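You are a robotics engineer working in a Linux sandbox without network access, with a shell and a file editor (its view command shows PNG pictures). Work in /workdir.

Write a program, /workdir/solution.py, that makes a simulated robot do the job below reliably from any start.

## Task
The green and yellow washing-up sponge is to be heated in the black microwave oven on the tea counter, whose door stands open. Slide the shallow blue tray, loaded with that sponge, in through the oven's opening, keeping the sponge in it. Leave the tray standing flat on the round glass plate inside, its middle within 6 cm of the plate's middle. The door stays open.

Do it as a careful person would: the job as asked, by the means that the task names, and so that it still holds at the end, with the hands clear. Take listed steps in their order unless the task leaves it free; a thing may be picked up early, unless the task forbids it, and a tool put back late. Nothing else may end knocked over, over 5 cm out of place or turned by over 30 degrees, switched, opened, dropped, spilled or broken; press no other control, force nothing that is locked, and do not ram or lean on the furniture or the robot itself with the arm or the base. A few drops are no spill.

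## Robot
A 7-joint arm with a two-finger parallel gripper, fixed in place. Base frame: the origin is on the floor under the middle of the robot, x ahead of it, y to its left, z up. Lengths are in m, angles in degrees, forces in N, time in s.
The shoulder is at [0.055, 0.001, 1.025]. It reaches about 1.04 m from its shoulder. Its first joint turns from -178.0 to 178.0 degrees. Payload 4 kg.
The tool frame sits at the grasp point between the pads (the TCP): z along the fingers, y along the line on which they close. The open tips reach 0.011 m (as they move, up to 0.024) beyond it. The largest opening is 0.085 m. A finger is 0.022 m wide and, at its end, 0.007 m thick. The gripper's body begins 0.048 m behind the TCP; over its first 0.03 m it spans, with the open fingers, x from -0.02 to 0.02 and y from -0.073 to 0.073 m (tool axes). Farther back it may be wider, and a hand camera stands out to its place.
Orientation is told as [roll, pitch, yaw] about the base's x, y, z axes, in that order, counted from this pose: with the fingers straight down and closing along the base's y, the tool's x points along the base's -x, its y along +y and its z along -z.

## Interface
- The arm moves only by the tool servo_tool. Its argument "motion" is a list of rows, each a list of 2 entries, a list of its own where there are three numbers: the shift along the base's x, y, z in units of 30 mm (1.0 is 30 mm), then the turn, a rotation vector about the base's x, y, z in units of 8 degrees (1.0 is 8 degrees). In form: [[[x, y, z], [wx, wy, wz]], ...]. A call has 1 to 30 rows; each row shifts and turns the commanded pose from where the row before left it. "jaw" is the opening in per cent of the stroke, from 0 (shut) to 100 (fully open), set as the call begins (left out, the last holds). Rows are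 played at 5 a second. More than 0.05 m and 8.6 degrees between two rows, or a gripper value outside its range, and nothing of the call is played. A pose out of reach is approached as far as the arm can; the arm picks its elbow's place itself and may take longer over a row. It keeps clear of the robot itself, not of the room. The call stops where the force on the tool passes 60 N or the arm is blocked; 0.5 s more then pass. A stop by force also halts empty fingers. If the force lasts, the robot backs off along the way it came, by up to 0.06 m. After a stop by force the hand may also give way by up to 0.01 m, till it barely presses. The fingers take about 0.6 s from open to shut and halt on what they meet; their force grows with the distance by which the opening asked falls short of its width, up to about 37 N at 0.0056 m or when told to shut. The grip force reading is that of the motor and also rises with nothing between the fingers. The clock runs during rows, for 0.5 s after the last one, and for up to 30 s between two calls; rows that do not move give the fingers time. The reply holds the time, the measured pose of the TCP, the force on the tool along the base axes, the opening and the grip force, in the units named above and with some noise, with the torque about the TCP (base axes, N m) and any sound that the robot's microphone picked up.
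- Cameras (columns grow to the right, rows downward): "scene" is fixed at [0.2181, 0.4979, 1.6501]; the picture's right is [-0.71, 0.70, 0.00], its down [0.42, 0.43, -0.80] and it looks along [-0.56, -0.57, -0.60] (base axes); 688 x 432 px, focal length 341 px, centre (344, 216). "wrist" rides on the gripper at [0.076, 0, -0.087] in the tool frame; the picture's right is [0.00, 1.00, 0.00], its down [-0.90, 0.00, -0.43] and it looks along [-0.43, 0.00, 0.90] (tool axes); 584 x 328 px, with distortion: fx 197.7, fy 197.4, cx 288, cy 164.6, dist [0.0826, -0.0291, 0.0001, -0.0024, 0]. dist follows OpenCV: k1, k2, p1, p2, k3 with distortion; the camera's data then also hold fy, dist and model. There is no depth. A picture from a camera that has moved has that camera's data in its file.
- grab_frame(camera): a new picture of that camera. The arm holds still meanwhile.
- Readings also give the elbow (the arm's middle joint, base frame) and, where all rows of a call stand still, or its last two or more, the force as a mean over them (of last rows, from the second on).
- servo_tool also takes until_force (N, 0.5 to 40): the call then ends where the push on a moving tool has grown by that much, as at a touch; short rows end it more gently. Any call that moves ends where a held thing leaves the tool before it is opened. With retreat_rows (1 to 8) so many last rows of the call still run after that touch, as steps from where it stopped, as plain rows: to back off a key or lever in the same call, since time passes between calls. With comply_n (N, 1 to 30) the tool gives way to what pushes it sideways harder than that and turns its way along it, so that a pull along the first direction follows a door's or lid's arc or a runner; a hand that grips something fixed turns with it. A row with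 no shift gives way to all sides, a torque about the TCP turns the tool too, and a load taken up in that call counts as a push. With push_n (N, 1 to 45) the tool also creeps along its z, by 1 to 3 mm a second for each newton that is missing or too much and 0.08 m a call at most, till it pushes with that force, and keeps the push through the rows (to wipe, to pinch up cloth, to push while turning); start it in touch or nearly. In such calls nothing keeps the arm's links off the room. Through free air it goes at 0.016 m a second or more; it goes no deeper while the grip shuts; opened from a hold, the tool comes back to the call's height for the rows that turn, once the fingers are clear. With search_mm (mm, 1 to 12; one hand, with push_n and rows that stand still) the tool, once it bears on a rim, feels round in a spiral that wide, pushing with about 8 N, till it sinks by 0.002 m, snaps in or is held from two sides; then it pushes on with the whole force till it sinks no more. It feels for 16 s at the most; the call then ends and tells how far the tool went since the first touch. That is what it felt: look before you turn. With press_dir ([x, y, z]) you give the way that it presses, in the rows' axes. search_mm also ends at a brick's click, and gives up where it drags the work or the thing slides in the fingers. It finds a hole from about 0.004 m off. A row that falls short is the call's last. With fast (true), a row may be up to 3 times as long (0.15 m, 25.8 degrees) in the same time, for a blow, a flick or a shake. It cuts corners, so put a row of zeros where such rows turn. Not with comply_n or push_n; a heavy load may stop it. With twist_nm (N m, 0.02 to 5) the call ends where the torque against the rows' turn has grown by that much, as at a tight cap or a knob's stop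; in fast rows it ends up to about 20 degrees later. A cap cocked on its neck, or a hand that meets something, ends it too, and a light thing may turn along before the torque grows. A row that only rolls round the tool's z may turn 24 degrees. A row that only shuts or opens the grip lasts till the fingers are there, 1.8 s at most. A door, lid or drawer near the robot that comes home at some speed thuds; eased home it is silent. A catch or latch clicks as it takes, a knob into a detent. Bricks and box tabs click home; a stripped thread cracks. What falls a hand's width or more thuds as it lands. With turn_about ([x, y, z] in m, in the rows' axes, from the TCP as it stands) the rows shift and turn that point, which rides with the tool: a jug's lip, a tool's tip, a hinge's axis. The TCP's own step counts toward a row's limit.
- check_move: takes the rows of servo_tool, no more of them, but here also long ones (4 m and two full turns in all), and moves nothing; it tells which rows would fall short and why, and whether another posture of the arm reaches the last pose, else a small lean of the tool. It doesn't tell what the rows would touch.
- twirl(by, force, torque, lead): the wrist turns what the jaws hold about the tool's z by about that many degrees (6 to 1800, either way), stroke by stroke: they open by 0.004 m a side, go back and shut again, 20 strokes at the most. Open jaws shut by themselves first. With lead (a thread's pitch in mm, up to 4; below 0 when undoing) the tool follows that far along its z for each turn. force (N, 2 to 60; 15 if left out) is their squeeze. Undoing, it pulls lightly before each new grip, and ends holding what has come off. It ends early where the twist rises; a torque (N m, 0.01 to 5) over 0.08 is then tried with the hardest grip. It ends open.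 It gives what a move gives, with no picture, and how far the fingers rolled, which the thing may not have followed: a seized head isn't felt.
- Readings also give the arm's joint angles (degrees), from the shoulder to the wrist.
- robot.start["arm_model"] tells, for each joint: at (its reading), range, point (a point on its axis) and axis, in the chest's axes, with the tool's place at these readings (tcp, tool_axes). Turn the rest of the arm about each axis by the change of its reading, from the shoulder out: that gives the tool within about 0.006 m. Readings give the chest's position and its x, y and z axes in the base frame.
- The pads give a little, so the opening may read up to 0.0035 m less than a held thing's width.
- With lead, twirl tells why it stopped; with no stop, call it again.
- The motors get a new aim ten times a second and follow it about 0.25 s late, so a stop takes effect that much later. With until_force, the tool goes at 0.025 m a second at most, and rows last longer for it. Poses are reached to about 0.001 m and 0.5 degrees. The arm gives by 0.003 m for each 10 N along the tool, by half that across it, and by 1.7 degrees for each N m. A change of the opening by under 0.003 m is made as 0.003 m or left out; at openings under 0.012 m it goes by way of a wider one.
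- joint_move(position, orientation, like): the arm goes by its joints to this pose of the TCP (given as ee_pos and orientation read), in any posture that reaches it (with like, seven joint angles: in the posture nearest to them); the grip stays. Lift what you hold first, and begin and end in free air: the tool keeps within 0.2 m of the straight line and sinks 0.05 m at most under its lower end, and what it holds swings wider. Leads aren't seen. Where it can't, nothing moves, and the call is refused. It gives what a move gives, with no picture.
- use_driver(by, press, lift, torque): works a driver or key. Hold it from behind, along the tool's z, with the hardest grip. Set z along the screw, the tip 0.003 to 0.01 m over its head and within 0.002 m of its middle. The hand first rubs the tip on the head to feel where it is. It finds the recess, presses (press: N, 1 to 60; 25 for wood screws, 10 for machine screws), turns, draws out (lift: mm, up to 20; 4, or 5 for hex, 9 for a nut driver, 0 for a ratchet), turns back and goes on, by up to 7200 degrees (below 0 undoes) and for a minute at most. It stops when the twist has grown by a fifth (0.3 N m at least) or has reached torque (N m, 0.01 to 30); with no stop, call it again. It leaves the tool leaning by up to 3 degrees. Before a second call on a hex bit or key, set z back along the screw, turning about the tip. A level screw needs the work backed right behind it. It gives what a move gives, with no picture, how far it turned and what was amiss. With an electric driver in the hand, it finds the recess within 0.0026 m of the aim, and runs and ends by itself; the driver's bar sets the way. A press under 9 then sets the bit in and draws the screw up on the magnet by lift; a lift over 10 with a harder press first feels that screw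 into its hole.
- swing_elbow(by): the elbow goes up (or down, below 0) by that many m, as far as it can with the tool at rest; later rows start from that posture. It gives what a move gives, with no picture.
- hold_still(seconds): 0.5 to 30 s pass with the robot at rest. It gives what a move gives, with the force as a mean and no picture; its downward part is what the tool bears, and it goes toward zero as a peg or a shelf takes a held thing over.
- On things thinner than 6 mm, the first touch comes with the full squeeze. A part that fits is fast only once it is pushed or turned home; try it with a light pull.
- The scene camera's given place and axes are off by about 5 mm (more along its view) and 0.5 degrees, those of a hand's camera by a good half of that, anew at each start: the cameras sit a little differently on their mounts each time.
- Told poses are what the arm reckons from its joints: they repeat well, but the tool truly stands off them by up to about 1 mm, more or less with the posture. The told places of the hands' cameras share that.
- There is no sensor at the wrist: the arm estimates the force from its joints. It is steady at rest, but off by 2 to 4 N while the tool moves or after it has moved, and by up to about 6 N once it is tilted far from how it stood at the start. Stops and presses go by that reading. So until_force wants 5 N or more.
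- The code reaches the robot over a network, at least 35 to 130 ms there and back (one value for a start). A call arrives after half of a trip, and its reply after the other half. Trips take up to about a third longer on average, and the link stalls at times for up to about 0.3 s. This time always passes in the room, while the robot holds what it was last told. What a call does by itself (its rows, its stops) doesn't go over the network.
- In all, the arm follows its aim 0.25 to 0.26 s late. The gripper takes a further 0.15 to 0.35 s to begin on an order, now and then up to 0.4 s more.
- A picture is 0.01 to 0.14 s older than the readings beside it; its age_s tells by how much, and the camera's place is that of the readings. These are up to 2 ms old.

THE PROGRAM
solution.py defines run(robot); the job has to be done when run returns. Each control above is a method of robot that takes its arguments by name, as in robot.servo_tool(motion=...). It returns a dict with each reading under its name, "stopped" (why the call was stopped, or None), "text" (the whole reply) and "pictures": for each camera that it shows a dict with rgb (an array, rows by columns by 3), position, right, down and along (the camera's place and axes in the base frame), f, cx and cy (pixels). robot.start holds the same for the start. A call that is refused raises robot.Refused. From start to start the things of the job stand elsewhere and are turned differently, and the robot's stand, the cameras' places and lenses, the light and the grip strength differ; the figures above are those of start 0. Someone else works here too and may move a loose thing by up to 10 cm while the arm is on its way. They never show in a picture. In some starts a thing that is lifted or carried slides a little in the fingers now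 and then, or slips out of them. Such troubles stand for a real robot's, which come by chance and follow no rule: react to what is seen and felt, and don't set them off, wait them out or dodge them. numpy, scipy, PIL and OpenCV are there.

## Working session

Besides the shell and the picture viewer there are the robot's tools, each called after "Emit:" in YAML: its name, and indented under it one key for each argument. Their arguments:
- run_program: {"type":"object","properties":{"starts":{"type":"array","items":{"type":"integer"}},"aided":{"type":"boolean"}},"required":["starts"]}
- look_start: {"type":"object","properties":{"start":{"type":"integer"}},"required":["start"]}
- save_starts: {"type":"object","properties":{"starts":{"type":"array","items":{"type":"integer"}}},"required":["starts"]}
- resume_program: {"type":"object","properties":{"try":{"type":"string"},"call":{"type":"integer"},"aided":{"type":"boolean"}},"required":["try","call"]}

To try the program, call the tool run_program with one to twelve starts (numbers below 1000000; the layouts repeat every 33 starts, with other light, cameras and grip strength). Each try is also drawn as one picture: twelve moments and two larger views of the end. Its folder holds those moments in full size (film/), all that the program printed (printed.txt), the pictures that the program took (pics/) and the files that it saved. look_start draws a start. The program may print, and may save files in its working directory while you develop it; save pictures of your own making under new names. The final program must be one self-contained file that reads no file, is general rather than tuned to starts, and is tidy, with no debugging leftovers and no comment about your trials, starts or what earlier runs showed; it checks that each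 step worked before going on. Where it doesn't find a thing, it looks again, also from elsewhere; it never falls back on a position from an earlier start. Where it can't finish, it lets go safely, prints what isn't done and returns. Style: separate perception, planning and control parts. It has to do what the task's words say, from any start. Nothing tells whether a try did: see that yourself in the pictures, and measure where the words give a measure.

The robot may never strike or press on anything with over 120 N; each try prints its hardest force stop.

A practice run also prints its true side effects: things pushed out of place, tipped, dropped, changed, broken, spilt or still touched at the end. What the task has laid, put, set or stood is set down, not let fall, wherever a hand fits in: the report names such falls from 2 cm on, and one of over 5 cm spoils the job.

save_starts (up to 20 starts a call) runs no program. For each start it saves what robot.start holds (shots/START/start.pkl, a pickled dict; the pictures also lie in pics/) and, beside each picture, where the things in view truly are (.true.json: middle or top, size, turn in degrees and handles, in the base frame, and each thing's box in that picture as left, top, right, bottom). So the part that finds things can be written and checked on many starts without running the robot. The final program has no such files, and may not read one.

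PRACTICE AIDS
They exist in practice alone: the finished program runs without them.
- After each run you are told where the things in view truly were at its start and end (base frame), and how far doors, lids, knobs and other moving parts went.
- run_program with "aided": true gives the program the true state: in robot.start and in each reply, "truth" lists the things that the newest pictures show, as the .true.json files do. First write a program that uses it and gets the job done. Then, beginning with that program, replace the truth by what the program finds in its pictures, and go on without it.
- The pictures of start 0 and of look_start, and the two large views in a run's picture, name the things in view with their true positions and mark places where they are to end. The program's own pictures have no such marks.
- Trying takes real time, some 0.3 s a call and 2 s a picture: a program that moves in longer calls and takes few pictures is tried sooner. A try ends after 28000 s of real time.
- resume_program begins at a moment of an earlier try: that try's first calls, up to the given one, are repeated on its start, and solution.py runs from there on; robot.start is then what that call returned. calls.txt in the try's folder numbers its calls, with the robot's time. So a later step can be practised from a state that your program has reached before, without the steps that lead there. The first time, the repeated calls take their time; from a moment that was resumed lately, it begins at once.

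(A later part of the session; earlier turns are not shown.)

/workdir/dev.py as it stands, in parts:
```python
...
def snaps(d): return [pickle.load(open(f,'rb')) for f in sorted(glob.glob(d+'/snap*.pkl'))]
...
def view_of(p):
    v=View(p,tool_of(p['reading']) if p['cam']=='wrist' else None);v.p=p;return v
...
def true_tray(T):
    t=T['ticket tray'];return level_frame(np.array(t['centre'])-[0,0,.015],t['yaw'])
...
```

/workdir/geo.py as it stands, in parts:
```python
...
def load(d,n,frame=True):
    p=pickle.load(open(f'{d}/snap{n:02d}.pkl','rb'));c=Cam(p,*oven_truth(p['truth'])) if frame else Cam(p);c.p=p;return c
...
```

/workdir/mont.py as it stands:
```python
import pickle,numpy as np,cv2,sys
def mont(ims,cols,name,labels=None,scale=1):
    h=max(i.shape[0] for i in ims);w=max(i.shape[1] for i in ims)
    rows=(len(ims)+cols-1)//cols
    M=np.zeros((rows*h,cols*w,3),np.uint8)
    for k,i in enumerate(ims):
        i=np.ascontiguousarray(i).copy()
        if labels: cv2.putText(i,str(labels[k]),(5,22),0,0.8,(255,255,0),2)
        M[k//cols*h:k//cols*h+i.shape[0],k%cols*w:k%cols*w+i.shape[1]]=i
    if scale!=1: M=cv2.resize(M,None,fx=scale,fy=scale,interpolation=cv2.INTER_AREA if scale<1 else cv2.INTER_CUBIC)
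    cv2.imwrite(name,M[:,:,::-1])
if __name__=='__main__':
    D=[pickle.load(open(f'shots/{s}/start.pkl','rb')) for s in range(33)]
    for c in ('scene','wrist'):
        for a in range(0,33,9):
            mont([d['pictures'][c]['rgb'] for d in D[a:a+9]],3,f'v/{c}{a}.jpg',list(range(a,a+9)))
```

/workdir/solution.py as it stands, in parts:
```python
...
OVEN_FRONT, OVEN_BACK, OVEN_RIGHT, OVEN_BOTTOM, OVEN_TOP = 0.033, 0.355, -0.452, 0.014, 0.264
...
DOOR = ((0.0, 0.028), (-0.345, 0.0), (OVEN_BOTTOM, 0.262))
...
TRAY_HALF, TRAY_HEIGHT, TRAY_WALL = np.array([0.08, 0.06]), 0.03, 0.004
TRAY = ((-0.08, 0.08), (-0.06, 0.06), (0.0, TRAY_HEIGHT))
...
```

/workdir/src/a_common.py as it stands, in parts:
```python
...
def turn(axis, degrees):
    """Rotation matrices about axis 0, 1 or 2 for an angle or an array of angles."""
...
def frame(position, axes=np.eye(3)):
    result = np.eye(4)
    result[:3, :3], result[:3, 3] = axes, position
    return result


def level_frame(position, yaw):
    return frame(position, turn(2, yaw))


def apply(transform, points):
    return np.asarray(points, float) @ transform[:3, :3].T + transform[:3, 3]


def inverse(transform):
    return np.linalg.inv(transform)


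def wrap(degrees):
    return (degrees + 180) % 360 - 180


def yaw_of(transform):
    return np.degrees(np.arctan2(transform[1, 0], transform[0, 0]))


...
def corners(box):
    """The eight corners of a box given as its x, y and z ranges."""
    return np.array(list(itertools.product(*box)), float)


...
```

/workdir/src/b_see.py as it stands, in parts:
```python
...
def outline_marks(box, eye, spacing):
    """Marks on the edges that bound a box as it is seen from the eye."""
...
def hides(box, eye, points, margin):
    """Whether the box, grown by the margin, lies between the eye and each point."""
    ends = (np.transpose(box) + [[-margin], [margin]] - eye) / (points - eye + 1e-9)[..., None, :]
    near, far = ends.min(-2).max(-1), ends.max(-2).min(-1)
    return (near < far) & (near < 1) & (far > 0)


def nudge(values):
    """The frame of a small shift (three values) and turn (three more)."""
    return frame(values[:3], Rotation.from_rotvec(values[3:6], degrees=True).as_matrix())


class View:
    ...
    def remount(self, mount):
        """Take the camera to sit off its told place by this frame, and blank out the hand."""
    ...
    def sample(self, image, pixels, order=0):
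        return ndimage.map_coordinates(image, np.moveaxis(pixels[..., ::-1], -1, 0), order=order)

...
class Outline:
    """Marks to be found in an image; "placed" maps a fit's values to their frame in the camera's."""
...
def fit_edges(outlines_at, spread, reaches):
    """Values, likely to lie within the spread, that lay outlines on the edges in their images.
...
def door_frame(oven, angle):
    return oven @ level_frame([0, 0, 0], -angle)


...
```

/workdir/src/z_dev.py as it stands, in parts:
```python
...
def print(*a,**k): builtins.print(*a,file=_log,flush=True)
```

```bash
cd /workdir && python - <<'EOF'
s=open('src/b_see.py').read()
s+='''

class Sight:
    """Finds the tray, the sponge and other loose things, once the oven is known, in its frame."""

    STANDING = [0.02, 0.02, 0.0004, 0.1, 0.1, 10]  # spreads of a tray's place and turn
    HELD = [0.01, 0.002, 0.01, 2, 8, 1]
    LOOSE = [0.02, 0.02, 0.02, 10, 10, 10]

    def __init__(self, oven, door_angle):
        self.oven, self.to_door = oven, inverse(door_frame(np.eye(4), door_angle))

    def read(self, view, image, points):
        """The image's values at these points; NaN where the hand, oven or door is in the way."""
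        pixels = view.pixels(apply(self.oven, points))
        seen = view.sample(view.free, pixels) > 0
        eye, ends = apply(inverse(self.oven), view.camera[:3, 3]), points[seen]
        hidden = hides(DOOR, apply(self.to_door, eye), apply(self.to_door, ends), 0.002)
        for box in OVEN_PARTS:
            hidden |= hides(box, eye, ends, 0.002)
        seen[seen] = ~hidden
        return np.where(seen, view.sample(image, pixels), np.nan)

    def fit_tray(self, view, guess, spread, reach):
        """The tray's frame near the guess, or None if its outline is not there."""
        def placed(values):
            return inverse(view.camera) @ self.oven @ guess @ nudge(values)

        def outlines_at(values):
            marks = outline_marks(TRAY_OUTLINE, inverse(placed(values))[:3, 3], 0.004)
            seen = self.read(view, view.free, apply(guess @ nudge(values), marks[:, 0])) > 0
            return [Outline(view, view.blueness, marks[seen], placed)]

        values, hits, count = fit_edges(outlines_at, np.array(spread), np.geomspace(reach, 2.5, 5))
        self.last = hits, count
        return guess @ nudge(values) if hits >= max(0.7 * count, 20) else None

    def search_tray(self, view, height, cell=0.004):
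        """The tray's frame wherever it stands at this height, or None."""
        x, y = np.arange(-0.35, 0.40, cell), np.arange(-0.60, 0.70, cell)
        ground = np.stack(np.broadcast_arrays(x[:, None], y, height + 0.004), -1)
        rim = ground + [0, 0, TRAY_HEIGHT - 0.004]
        within = np.nan_to_num(2 * self.read(view, view.blue | view.sponge, rim) - 1)
        blue = self.read(view, view.blue, rim)
        around = np.nan_to_num(-blue * self.read(view, view.blue, ground))
        span = np.arange(-29, 30) * cell
        offsets = np.stack(np.broadcast_arrays(span[:, None], span, 0), -1)
        best = 0.35, None
        for yaw in np.arange(-90, 90, 3.0):
            beyond = (np.abs(offsets @ turn(2, yaw))[..., :2] - TRAY_HALF).max(-1)
            zones = (beyond < 0, np.abs(beyond + 0.005) < 0.005, np.abs(beyond - 0.008) < 0.005)
            score = sum(cv2.filter2D(evidence, -1, zone / zone.sum())
                        for evidence, zone in zip((within, np.nan_to_num(blue), around), zones))
            if score.max() > best[0]:
                i, j = np.unravel_index(score.argmax(), score.shape)
                best = score.max(), level_frame([x[i], y[j], height], yaw)
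        self.score = best[0]
        return None if best[1] is None else self.fit_tray(view, best[1], self.STANDING, 8)

    def sponge(self, view, tray, cell=0.004):
        """Points of the sponge's top that lie within the tray, in the tray's frame."""
        x, y = (np.arange(TRAY_WALL - half, half - TRAY_WALL, cell) for half in TRAY_HALF)
        points = np.stack(np.broadcast_arrays(x[:, None], y, SPONGE_TOP), -1)
        return points[self.read(view, view.sponge, apply(tray, points)) > 0]

    def clutter(self, views, tray, cell=0.006):
        """Points of coloured things beside the tray: the last view's, cut down by the others."""
        def blobs(mask):
            mask = cv2.morphologyEx(mask, cv2.MORPH_OPEN, np.ones((3, 3), np.uint8))
            for contour in cv2.findContours(mask, cv2.RETR_EXTERNAL, cv2.CHAIN_APPROX_SIMPLE)[0]:
                cv2.fillConvexPoly(mask, cv2.convexHull(contour), 1)
            return mask

        last = views[-1]
        others = last.vivid & last.free
        hull = cv2.convexHull(np.int32(last.pixels(apply(self.oven @ tray, 1.1 * corners(TRAY)))))
        others = blobs(cv2.fillConvexPoly(others, hull, 0))
        x, y = np.arange(COUNTER_EDGE - 0.05, OVEN_BACK, cell), np.arange(-0.5, 0.65, cell)
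        ground = np.stack(np.broadcast_arrays(x[:, None], y, 0.01), -1)
        feet = self.read(last, others, ground) > 0
        ground = ground[ndimage.distance_transform_edt(~feet) * cell < 0.04]
        points = (ground[:, None] + np.outer(np.arange(0, 0.23, cell), [0, 0, 1])).reshape(-1, 3)
        points = points[self.read(last, others, points) > 0]
        for view in views[:-1]:
            points = points[self.read(view, blobs(view.vivid & view.free), points) != 0]
        return points
'''
open('src/b_see.py','w').write(s)
EOF
cat > p7.py <<'EOF'
from dev import *
F=pickle.load(open('fits.pkl','rb'))
def err(f,t):
    if f is None: return 'None'
    e=inverse(t)@f;return '(%.1f %.1f %.1f;%.1f)'%(*e[:3,3]*1000,wrap(2*yaw_of(e))/2)
ims=[]
for d,(oven,ang,mount) in F.items():
    S=snaps(d);V=[view_of(p) for p in S if p['cam']=='wrist'];[v.remount(mount) for v in V];G=Sight(oven,ang);out=[]
    for i in (0,2,3,4,5,len(V)-1):
        v=V[i]
        if 'ticket tray' not in v.p['truth']: continue
        t=inverse(oven)@true_tray(v.p['truth']);G.last=0;t0=time.time()
        f=G.search_tray(v,0.052 if t[2,3]>.03 else 0);out.append('%d: %.2f %s %s'%(i,G.score,G.last and '%d/%d'%G.last,err(f,t)))
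    print(d[14:],*out,'%.1fs'%(time.time()-t0))
    t=inverse(oven)@true_tray(V[2].p['truth']);t0=time.time();C=G.clutter(V[:3],t)-t[:3,3]
    im=np.full((300,560,3),255,np.uint8)
    for p in C[np.argsort(C[:,2])]:
        cv2.circle(im,(int(280-p[1]*600),int(240-p[0]*600)),2,(int(min(p[2]*1500,255)),0,int(max(255-p[2]*1500,0))),-1)
        if abs(p[0])<.12: cv2.circle(im,(int(550-p[1]*1000),int(290-p[2]*1000)),2,(0,0,255),-1)
    cv2.rectangle(im,(280-36,240-48),(280+36,240+48),(0,160,0));cv2.circle(im,(280-101,228),23,(0,160,0));cv2.rectangle(im,(550-208,195),(550-130,290),(0,160,0));cv2.rectangle(im,(550-130,200),(550-92,270),(0,160,0));cv2.rectangle(im,(490,260),(559,290),(0,160,0))
    ims.append(im)
print(time.time()-t0)
mont(ims,3,'v/a.jpg',[d[14:] for d in F])
EOF
python p7.py
```

```text
1 0: 0.35 0 None 2: 1.75 142/142 (-0.4 0.4 -0.2;0.4) 3: 0.35 0 None 4: 0.59 55/55 (-0.2 0.5 -0.4;0.4) 5: 1.11 81/81 (0.6 0.2 -0.3;0.4) 12: 1.59 149/152 (1.0 0.4 -0.0;-0.6) 1.2s
10 0: 0.49 69/74 (1.2 3.8 -0.4;-0.2) 2: 1.77 152/152 (1.3 1.4 -0.4;-0.5) 3: 0.57 47/54 (0.8 1.5 -0.4;-0.3) 4: 1.15 84/86 (0.7 -1.2 -0.5;-0.1) 5: 1.10 83/87 (0.7 -2.2 -0.1;-0.3) 20: 1.67 152/152 (0.2 -0.2 0.1;-0.5) 1.0s
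12 0: 0.52 50/52 (1.2 0.6 -1.2;-0.5) 2: 1.82 152/152 (1.8 -0.7 -1.2;-0.2) 3: 0.35 0 None 4: 0.64 54/55 (0.7 0.5 -1.2;-0.0) 5: 1.13 80/82 (1.6 0.2 -1.3;-0.2) 12: 1.57 148/152 (0.2 -0.6 -1.0;-0.1) 0.9s
23 0: 0.60 55/56 (-0.9 1.7 -0.6;0.4) 2: 1.63 152/152 (-0.7 0.2 -0.6;0.0) 3: 0.35 0 None 4: 0.63 10/152 None 5: 1.07 80/80 (-0.5 0.1 -0.8;0.1) 12: 1.27 148/152 (-1.3 0.6 -0.7;-0.7) 1.0s
24 0: 0.35 0 None 2: 1.83 152/152 (-0.2 2.5 0.4;0.4) 3: 0.35 0 None 4: 1.05 79/79 (-0.4 0.4 0.6;0.4) 5: 1.12 85/85 (0.4 -1.3 0.7;0.3) 20: 1.69 152/152 (0.6 -0.2 0.7;-0.2) 1.1s
27 0: 0.42 32/45 (-16.2 127.7 -1.3;77.0) 2: 1.82 152/152 (-0.8 0.6 -1.0;0.3) 3: 0.98 72/73 (-0.3 -0.8 -1.3;0.7) 4: 1.27 86/86 (-0.0 -1.2 -1.1;0.4) 5: 1.35 93/93 (0.3 -1.6 -1.3;0.4) 9: 0.63 46/47 (0.4 -0.3 -1.3;0.6) 1.1s
29 0: 0.35 0 None 2: 1.77 147/147 (-0.7 0.1 -0.9;-0.7) 3: 1.76 124/133 (0.6 -0.4 -1.1;-0.8) 4: 1.15 82/85 (-0.2 0.3 -1.0;-0.6) 5: 1.19 84/95 (0.8 0.3 -0.7;-0.4) 20: 1.60 148/152 (-0.0 0.2 -0.7;-0.6) 1.0s
3 0: 0.35 0 None 2: 1.81 152/152 (0.9 -0.3 0.1;0.4) 3: 0.35 0 None 4: 0.68 11/152 None 5: 1.11 81/81 (1.5 0.0 0.1;0.7) 12: 1.64 148/152 (0.2 -0.5 0.5;-0.5) 1.1s
32 0: 0.50 57/57 (-1.1 2.8 0.0;-0.2) 2: 1.70 152/152 (-0.8 1.7 0.1;-0.2) 3: 0.35 0 None 4: 0.58 51/51 (-2.1 2.6 -0.0;-0.5) 5: 1.07 77/78 (-2.3 2.1 -0.3;-0.3) 12: 1.50 148/152 (-1.9 2.4 -0.2;0.4) 1.2s
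5 0: 0.44 36/36 (-0.6 -2.7 0.1;1.5) 2: 1.82 152/152 (-1.0 1.9 0.1;0.4) 3: 1.35 102/102 (-1.1 0.1 0.1;0.2) 4: 1.24 90/92 (-0.2 -1.1 -0.3;0.5) 5: 1.66 110/110 (-1.8 -0.0 0.1;0.5) 20: 1.39 148/152 (-1.2 1.4 0.1;0.3) 1.0s
7 0: 0.35 0 None 2: 1.69 152/152 (0.6 -0.1 -0.0;-0.3) 3: 1.01 91/92 (0.9 0.2 -0.1;-0.2) 4: 1.28 88/88 (0.6 0.0 -0.1;-0.3) 5: 1.32 89/89 (0.8 0.1 -0.2;-0.3) 17: 0.35 0 None 1.1s
8 0: 0.35 0 None 2: 1.80 142/142 (-1.3 0.4 -0.4;-0.0) 3: 1.14 92/92 (-0.5 1.1 -0.5;0.2) 4: 1.26 86/87 (-0.5 0.7 -0.5;0.2) 5: 1.20 88/88 (0.1 0.8 -0.6;0.0) 9: 1.11 93/93 (-0.7 -0.1 -0.5;0.2) 1.2s
0.10206079483032227
```

View /workdir/v/a.jpg

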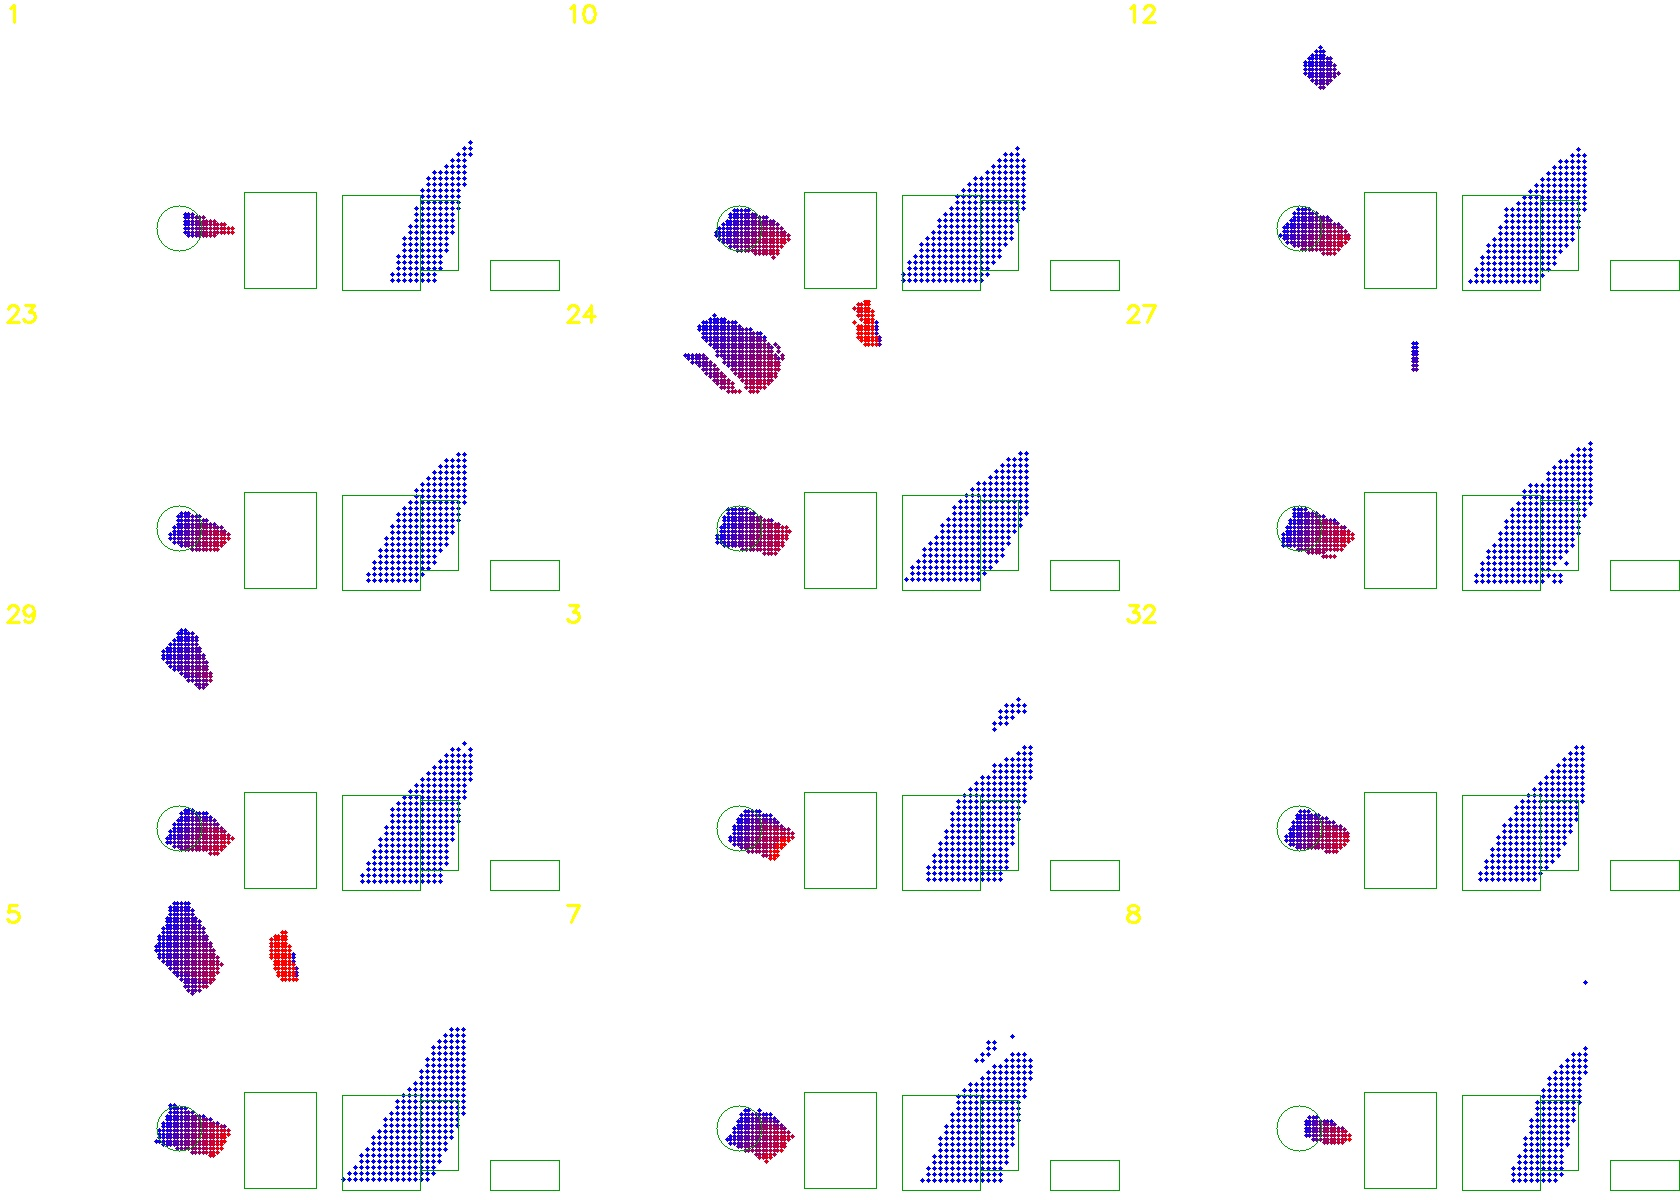

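```bash
cd /workdir && python - <<'EOF'
s=open('src/b_see.py').read()
s=s.replace("cv2.fillConvexPoly(mask, cv2.convexHull(contour), 1)","cv2.fillPoly(mask, [contour], 1)")
open('src/b_see.py','w').write(s)
s=open('p7.py').read()
s=s.replace("for i in (0,2,3,4,5,len(V)-1):","for i in ():").replace("print(d[14:],*out,'%.1fs'%(time.time()-t0))","print(d[14:],*[apply(inverse(oven),v.camera[:3,3]).round(2) for v in V[:4]])").replace("G.clutter(V[:3],t)","G.clutter([V[0],V[1],V[3],V[2]],t)").replace("[d[14:] for d in F])","[d[14:] for d in F],.8)")
open('p8.py','w').write(s)
EOF
python p8.py
```

```text
1 [-0.2  -0.43  0.6 ] [-0.15 -0.19  0.49] [-0.14  0.1   0.51] [-0.18  0.2   0.47]
10 [-0.19 -0.1   0.6 ] [-0.14 -0.17  0.48] [-0.2   0.05  0.5 ] [-0.17  0.13  0.48]
12 [-0.26 -0.06  0.6 ] [-0.14 -0.17  0.49] [-0.2   0.06  0.51] [-0.13  0.14  0.47]
23 [-0.11 -0.16  0.6 ] [-0.14 -0.17  0.48] [-0.15  0.07  0.5 ] [-0.11  0.18  0.48]
24 [-0.07 -0.37  0.6 ] [-0.15 -0.19  0.49] [-0.18  0.02  0.5 ] [-0.18  0.15  0.48]
27 [-0.1  -0.28  0.6 ] [-0.17 -0.18  0.49] [-0.14  0.06  0.49] [-0.04  0.13  0.48]
29 [-0.05 -0.36  0.6 ] [-0.14 -0.17  0.49] [-0.2   0.06  0.5 ] [-0.23  0.1   0.47]
3 [-0.16 -0.29  0.6 ] [-0.14 -0.2   0.48] [-0.14  0.09  0.51] [-0.11  0.18  0.47]
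32 [-0.1  -0.17  0.6 ] [-0.12 -0.17  0.48] [-0.15  0.07  0.5 ] [-0.13  0.18  0.47]
5 [-0.03 -0.41  0.6 ] [-0.11 -0.18  0.47] [-0.13  0.01  0.48] [-0.15  0.1   0.47]
7 [-0.08 -0.15  0.59] [-0.17 -0.2   0.48] [-0.14  0.1   0.5 ] [-0.01  0.15  0.47]
8 [-0.23  0.13  0.59] [-0.14 -0.18  0.48] [-0.15  0.08  0.51] [-0.09  0.16  0.47]
0.08805608749389648
```

View /workdir/v/a.jpg

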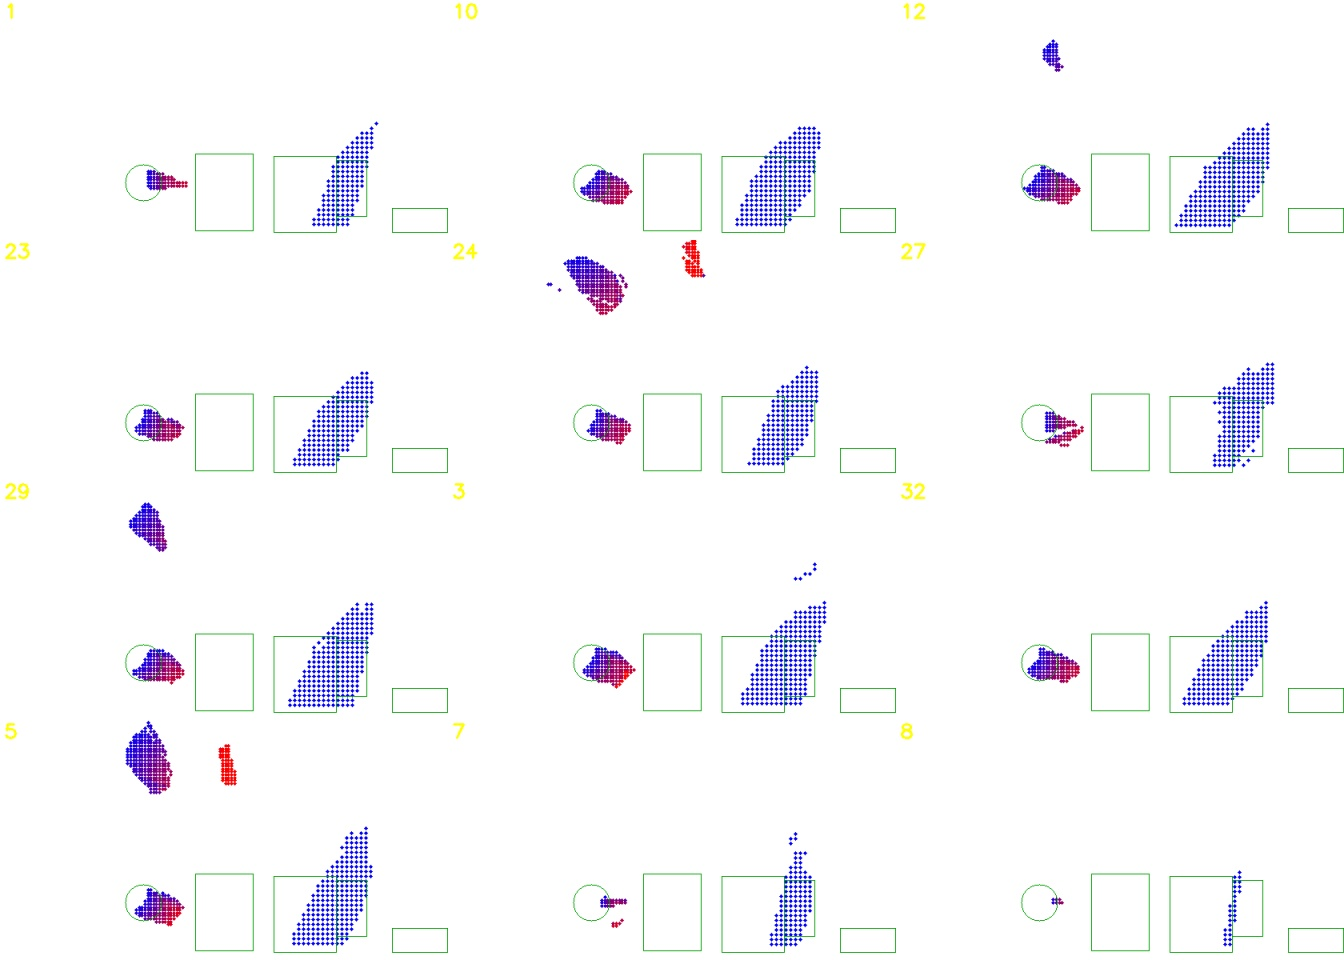

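```bash
cd /workdir && grep -h "^Grip" runs/007_*/log.txt | sed 's/np.float64//g' | cut -c1-170; grep -h "^swing" runs/007_*/log.txt | cut -c7-11 | tr '\n' ' '; echo; grep -h "^rehearse" runs/007_*/log.txt | cut -c22-27 | tr '\n' ' '; echo; grep -h "stopped in\|out of reach" runs/007_*/log.txt | cut -c1-215; sed -n '/^Grip/,$p' runs/007_start5/log.txt | grep -v "inhand\|snap" | cut -c1-170 | head -24
```

```text
Grip(quarter=0, side=1, dip=26.0, along=(-0.026000000000000002)) swing 0.12004886221885681 [  16.915    11.2868   -0.3278   87.8021 -112.2291  -77.0499   85.2162]
Grip(quarter=1, side=1, dip=75, along=0.025) swing 0.08771966052055359 [ 51.7541  26.3419   2.5115  45.5229 -12.7654  69.4365  31.7977]
Grip(quarter=0, side=1, dip=26.0, along=(-0.026000000000000002)) swing 0.1291811133623123 [   5.0602  -16.762   -35.8175  119.3792 -101.643   -19.5615   82.4826]
Grip(quarter=0, side=1, dip=26.0, along=(-0.026000000000000002)) swing 0.07810258519649506 [  1.9413  42.6035  48.7151  47.8129  18.3406  50.6904 -58.7589]
Grip(quarter=0, side=1, dip=26.0, along=(-0.026000000000000002)) swing 0.10449636381864548 [  -8.8181   33.4272   45.6316   60.5327 -149.8058  -54.3165  116.9548]
Grip(quarter=1, side=1, dip=75, along=0.025) swing 0.09422906887531281 [ 69.2564  29.9789 -32.8356  45.809  -14.2244  74.9291  42.7124]
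Grip(quarter=0, side=-1, dip=26.0, along=(-0.026000000000000002)) swing 0.0792708734869957 [ 11.2311 -13.139   -3.7141 112.5536 109.9759 -58.2144 -88.8427]
Grip(quarter=0, side=1, dip=62, along=-0.02) swing 0.08499738228321076 [ 63.4885  27.2764 -43.9566  45.1998  20.8392  79.6143 -24.9735]
Grip(quarter=1, side=1, dip=88, along=0.025) swing 0.07900892597436905 [-37.5654  22.3532   1.7778  43.7571  -2.8273  87.6362  29.892 ]
Grip(quarter=0, side=1, dip=26.0, along=(-0.026000000000000002)) swing 0.10993663620948792 [ -27.4432    0.5083   -0.6786   97.8902 -114.7967  -65.9111   92.298 ]
Grip(quarter=0, side=1, dip=26.0, along=(-0.026000000000000002)) swing 0.08504511070251465 [ 15.546   24.7539  86.2099  89.7228   9.0259  30.2009 -38.1448]
Grip(quarter=0, side=1, dip=26.0, along=(-0.026000000000000002)) swing 0.08869390588998795 [-13.1527  37.9869  25.1404  46.5778  42.4361  67.9329 -68.7566]
Grip(quarter=1, side=1, dip=88, along=-0.02) swing 0.07349219572544098 [  78.51     34.3679  -38.2427   29.6623 -159.0635  -88.7251 -156.2086]
Grip(quarter=0, side=1, dip=26.0, along=(-0.026000000000000002)) swing 0.03911515724658966 [ 73.9072  32.0824 -50.2169  58.8809  82.381   91.831  -81.9056]
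Grip(quarter=0, side=1, dip=62, along=-0.02) swing 0.11800653886795044 [ 53.7143  23.5191 -46.0944  47.8243  23.7238  87.7368 -23.2861]
Grip(quarter=0, side=-1, dip=26.0, along=(-0.026000000000000002)) swing 0.11709251654148102 [ -4.7803   8.6687   1.6748  91.1229 111.5407 -74.0144 -87.4694]
Grip(quarter=0, side=1, dip=62, along=-0.02) swing 0.11435828757286072 [-50.2302  29.6546  -5.0036  32.6002  22.9752  97.3408 -40.5654]
0.185 0.107 0.115 0.084 0.153 0.100 0.170 0.097 0.192 0.091 0.186 0.078 0.163 0.099 0.188 0.104 0.168 0.102 0.116 0.077 0.190 0.084 0.121 0.103 
0.0311 0.0259 0.0240 0.0287 0.0265 0.0398 0.0201 0.0289 0.0227 0.0291 0.0218 0.0262 0.0135 0.0243 0.0331 0.0565 0.0264 
  #32 servo 9 t 62.0 [0.5, -0.5434, 0.9974] q [88, -48, 120, 111, -36, -39, 64] F [-2.6, -0.3, 0.5] w 0.0036 35.4 ([0.472, -0.6, 0.967], -50.0, 0) stopped in row 5: the force on the tool changed by as much as was as
  #34 servo 23 t 66.3 [0.4883, -0.5312, 1.0094] q [86, -45, 119, 113, -37, -38, 64] F [-3.1, -0.5, -2.5] w 0.0148 0.1 ([0.472, -0.6, 0.967], -50.0, 0) stopped in row 9: the force on the tool changed by as much as wa
  #56 servo 8 t 115.0 [0.7336, 0.316, 0.9936] q [36, 41, -5, 92, -73, -38, 53] F [0.8, 3.8, 0.5] w 0.0036 24.5 ([0.76, 0.258, 0.967], 0.0, 0) stopped in row 7: the force on the tool changed by as much as was asked; 
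  #58 servo 23 t 120.0 [0.6952, 0.3159, 1.0091] q [38, 37, -6, 97, -75, -41, 53] F [2.0, 4.0, -1.6] w 0.0148 0.2 ([0.76, 0.258, 0.967], 0.0, 0) stopped in row 13: the force on the tool changed by as much as was aske
  #56 servo 8 t 112.5 [0.4558, 0.58, 0.9933] q [34, 43, -44, 106, -48, -47, 55] F [-1.2, 0.1, 1.6] w 0.0037 31.5 ([0.434, 0.64, 0.967], 45.0, 0) stopped in row 6: the force on the tool changed by as much as was aske
  #58 servo 23 t 117.4 [0.4316, 0.5556, 1.0086] q [34, 38, -45, 111, -52, -47, 55] F [-0.6, 0.0, -0.2] w 0.015 0.0 ([0.434, 0.64, 0.967], 44.0, 0) stopped in row 13: the force on the tool changed by as much as was a
  #19 servo 7 t 46.6 [0.0657, 0.6408, 0.9733] q [87, 38, -22, 76, 43, 57, -72] F [-2.2, -0.6, -0.8] w 0.0 31.1 ([0.121, 0.62, 0.915], 51.0, 0) stopped in row 7: the held thing left the tool; the commanded pose is no
stopped in row 7: the held thing left the tool; the commanded pose is now the measured one
  #28 servo 11 t 71.5 [0.2919, -0.3655, 0.9439] q [-56, 22, 3, 99, -3, 58, 56] F [-2.0, -1.1, 0.0] w 0.0035 37.0 ([0.261, -0.441, 0.92], -94.0, 5) stopped in row 10: the force on the tool changed by as much as was a
  #43 servo 7 t 81.8 [0.5061, 0.2338, 0.9634] q [-4, 29, -2, 130, 75, -55, -22] F [4.2, 1.2, -0.5] w 0.0 24.2 ([0.468, 0.285, 0.915], 62.0, 0) stopped in row 6: the held thing left the tool; the commanded pose is no
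stopped in row 6: the held thing left the tool; the commanded pose is now the measured one
  #19 servo 7 t 34.3 [0.3798, -0.5097, 0.9725] q [-49, 30, -2, 86, 28, 47, -63] F [-0.7, 1.2, 0.5] w 0.0 23.6 ([0.318, -0.525, 0.915], -94.0, 0) stopped in row 7: the held thing left the tool; the commanded pose is 
stopped in row 7: the held thing left the tool; the commanded pose is now the measured one
Grip(quarter=1, side=1, dip=88, along=-0.02) swing 0.07349219572544098 [  78.51     34.3679  -38.2427   29.6623 -159.0635  -88.7251 -156.2086]
  #10 joint 0 t 51.0 [0.0236, 0.6573, 1.2636] q [79, 35, -37, 30, -160, -88, -156] F [0.9, 1.7, 0.6] w 0.0166 0.1 ([0.068, 0.75, 0.915], 38.0, 0)  
rehearse (np.float64(0.013581952527919224), array([  88.2786,   62.1979,  -31.3789,   19.582 , -153.0495,  -98.9949, -150.6774]))
  #12 servo 13 t 54.2 [-0.0258, 0.6998, 1.0341] q [89, 51, -34, 37, -148, -82, -150] F [0.9, 1.3, 2.5] w 0.0166 0.1 ([0.068, 0.75, 0.915], 38.0, 0)  
  #14 servo 10 t 56.8 [0.0185, 0.6864, 0.971] q [89, 64, -33, 17, -151, -100, -150] F [-1.8, 0.5, 1.1] w 0.0166 0.2 ([0.068, 0.75, 0.915], 38.0, 0)  
  #16 servo 10 t 59.4 [0.0189, 0.6864, 0.9358] q [86, 63, -34, 27, -151, -93, -153] F [0.1, 1.1, 1.4] w 0.0166 0.0 ([0.068, 0.75, 0.915], 38.0, 0)  
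  #17 servo 4 t 61.2 [0.0185, 0.6862, 0.9351] q [86, 63, -34, 28, -151, -92, -153] F [0.2, -0.1, 1.2] w 0.0035 28.9 ([0.069, 0.75, 0.915], 38.0, 0)  
  #19 servo 7 t 63.2 [0.007, 0.6869, 0.9708] q [90, 64, -34, 17, -150, -100, -152] F [0.0, 0.0, -0.4] w 0.0035 28.6 ([0.057, 0.75, 0.95], 38.0, 0)  
  #21 servo 8 t 65.4 [-0.0497, 0.6778, 1.0813] q [92, 48, -33, 33, -150, -89, -157] F [2.0, 1.0, -1.2] w 0.0035 29.1 ([-0.003, 0.747, 1.078], 41.0, 13)  
  #22 servo 9 t 67.7 [-0.0119, 0.626, 1.2287] q [83, 38, -41, 26, -156, -98, -145] F [1.5, 0.7, -0.9] w 0.0035 28.7 ([0.024, 0.702, 1.228], 48.0, 20)  
  #23 servo 7 t 69.7 [0.0805, 0.5481, 1.2338] q [73, 34, -42, 29, -157, -110, -142] F [-0.3, 0.7, -0.6] w 0.0035 29.0 ([0.122, 0.619, 1.223], 44.0, 9)  
  #24 servo 7 t 71.6 [0.1423, 0.4677, 1.2076] q [64, 26, -38, 47, -159, -108, -141] F [-0.7, 0.8, -0.8] w 0.0035 28.9 ([0.191, 0.534, 1.192], 41.0, 5)  
  #25 servo 8 t 73.8 [0.1584, 0.4536, 1.0678] q [62, 28, -38, 73, -155, -91, -141] F [-0.3, 0.8, 0.6] w 0.0035 29.4 ([0.201, 0.522, 1.048], 47.0, 12)  
  #26 servo 7 t 75.7 [0.1685, 0.4537, 0.9698] q [50, 30, -40, 89, -161, -68, -134] F [0.5, 0.2, 0.4] w 0.0035 28.5 ([0.206, 0.525, 0.949], 49.0, 0)  
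  #28 servo 11 t 78.5 [0.1684, 0.4526, 0.9361] q [50, 32, -39, 92, -159, -62, -136] F [0.2, 0.7, -0.7] w 0.0035 29.2 ([0.205, 0.524, 0.916], 49.0, 0)  
  #29 servo 4 t 80.4 [0.1685, 0.4528, 0.9364] q [50, 32, -40, 92, -160, -62, -136] F [-0.6, 1.1, 0.5] w 0.0166 0.0 ([0.206, 0.524, 0.915], 49.0, 0)  
  #30 servo 7 t 82.3 [0.1684, 0.4531, 0.9717] q [49, 30, -41, 88, -162, -68, -134] F [0.6, 1.0, -0.2] w 0.0166 0.0 ([0.206, 0.524, 0.915], 49.0, 0)  
  #32 servo 17 t 87.4 [0.1908, 0.5092, 1.2636] q [62, 26, -40, 39, -152, -104, -118] F [-0.1, 1.1, 1.2] w 0.0166 0.1 ([0.206, 0.524, 0.915], 49.0, 0)  
TRAY [-0.0751 -0.1409  0.    ] 10.481758849132094
Grip(quarter=0, side=1, dip=26.0, along=np.float64(-0.026000000000000002)) swing 0.03911515724658966 [ 73.9072  32.0824 -50.2169  58.8809  82.381   91.831  -81.9056]
  #34 joint 0 t 103.4 [0.218, 0.6216, 1.2644] q [76, 32, -45, 58, 80, 90, -82] F [0.8, 1.7, 1.8] w 0.0166 0.1 ([0.206, 0.524, 0.915], 49.0, 0)  
rehearse (np.float64(0.02439848691498029), array([  75.9649,   37.2765,  -42.5136,  124.5059,  110.1498,   75.8374, -144.7491]))
  #36 servo 13 t 106.6 [0.172, 0.5406, 1.0358] q [64, 26, -49, 112, 89, 63, -122] F [2.0, 0.0, 2.5] w 0.0166 0.1 ([0.206, 0.524, 0.915], 49.0, 0)  
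  #38 servo 7 t 108.8 [0.1447, 0.5416, 0.9663] q [76, 39, -43, 124, 111, 77, -144] F [1.6, 0.7, 2.2] w 0.0166 0.1 ([0.206, 0.524, 0.915], 49.0, 0)  
```

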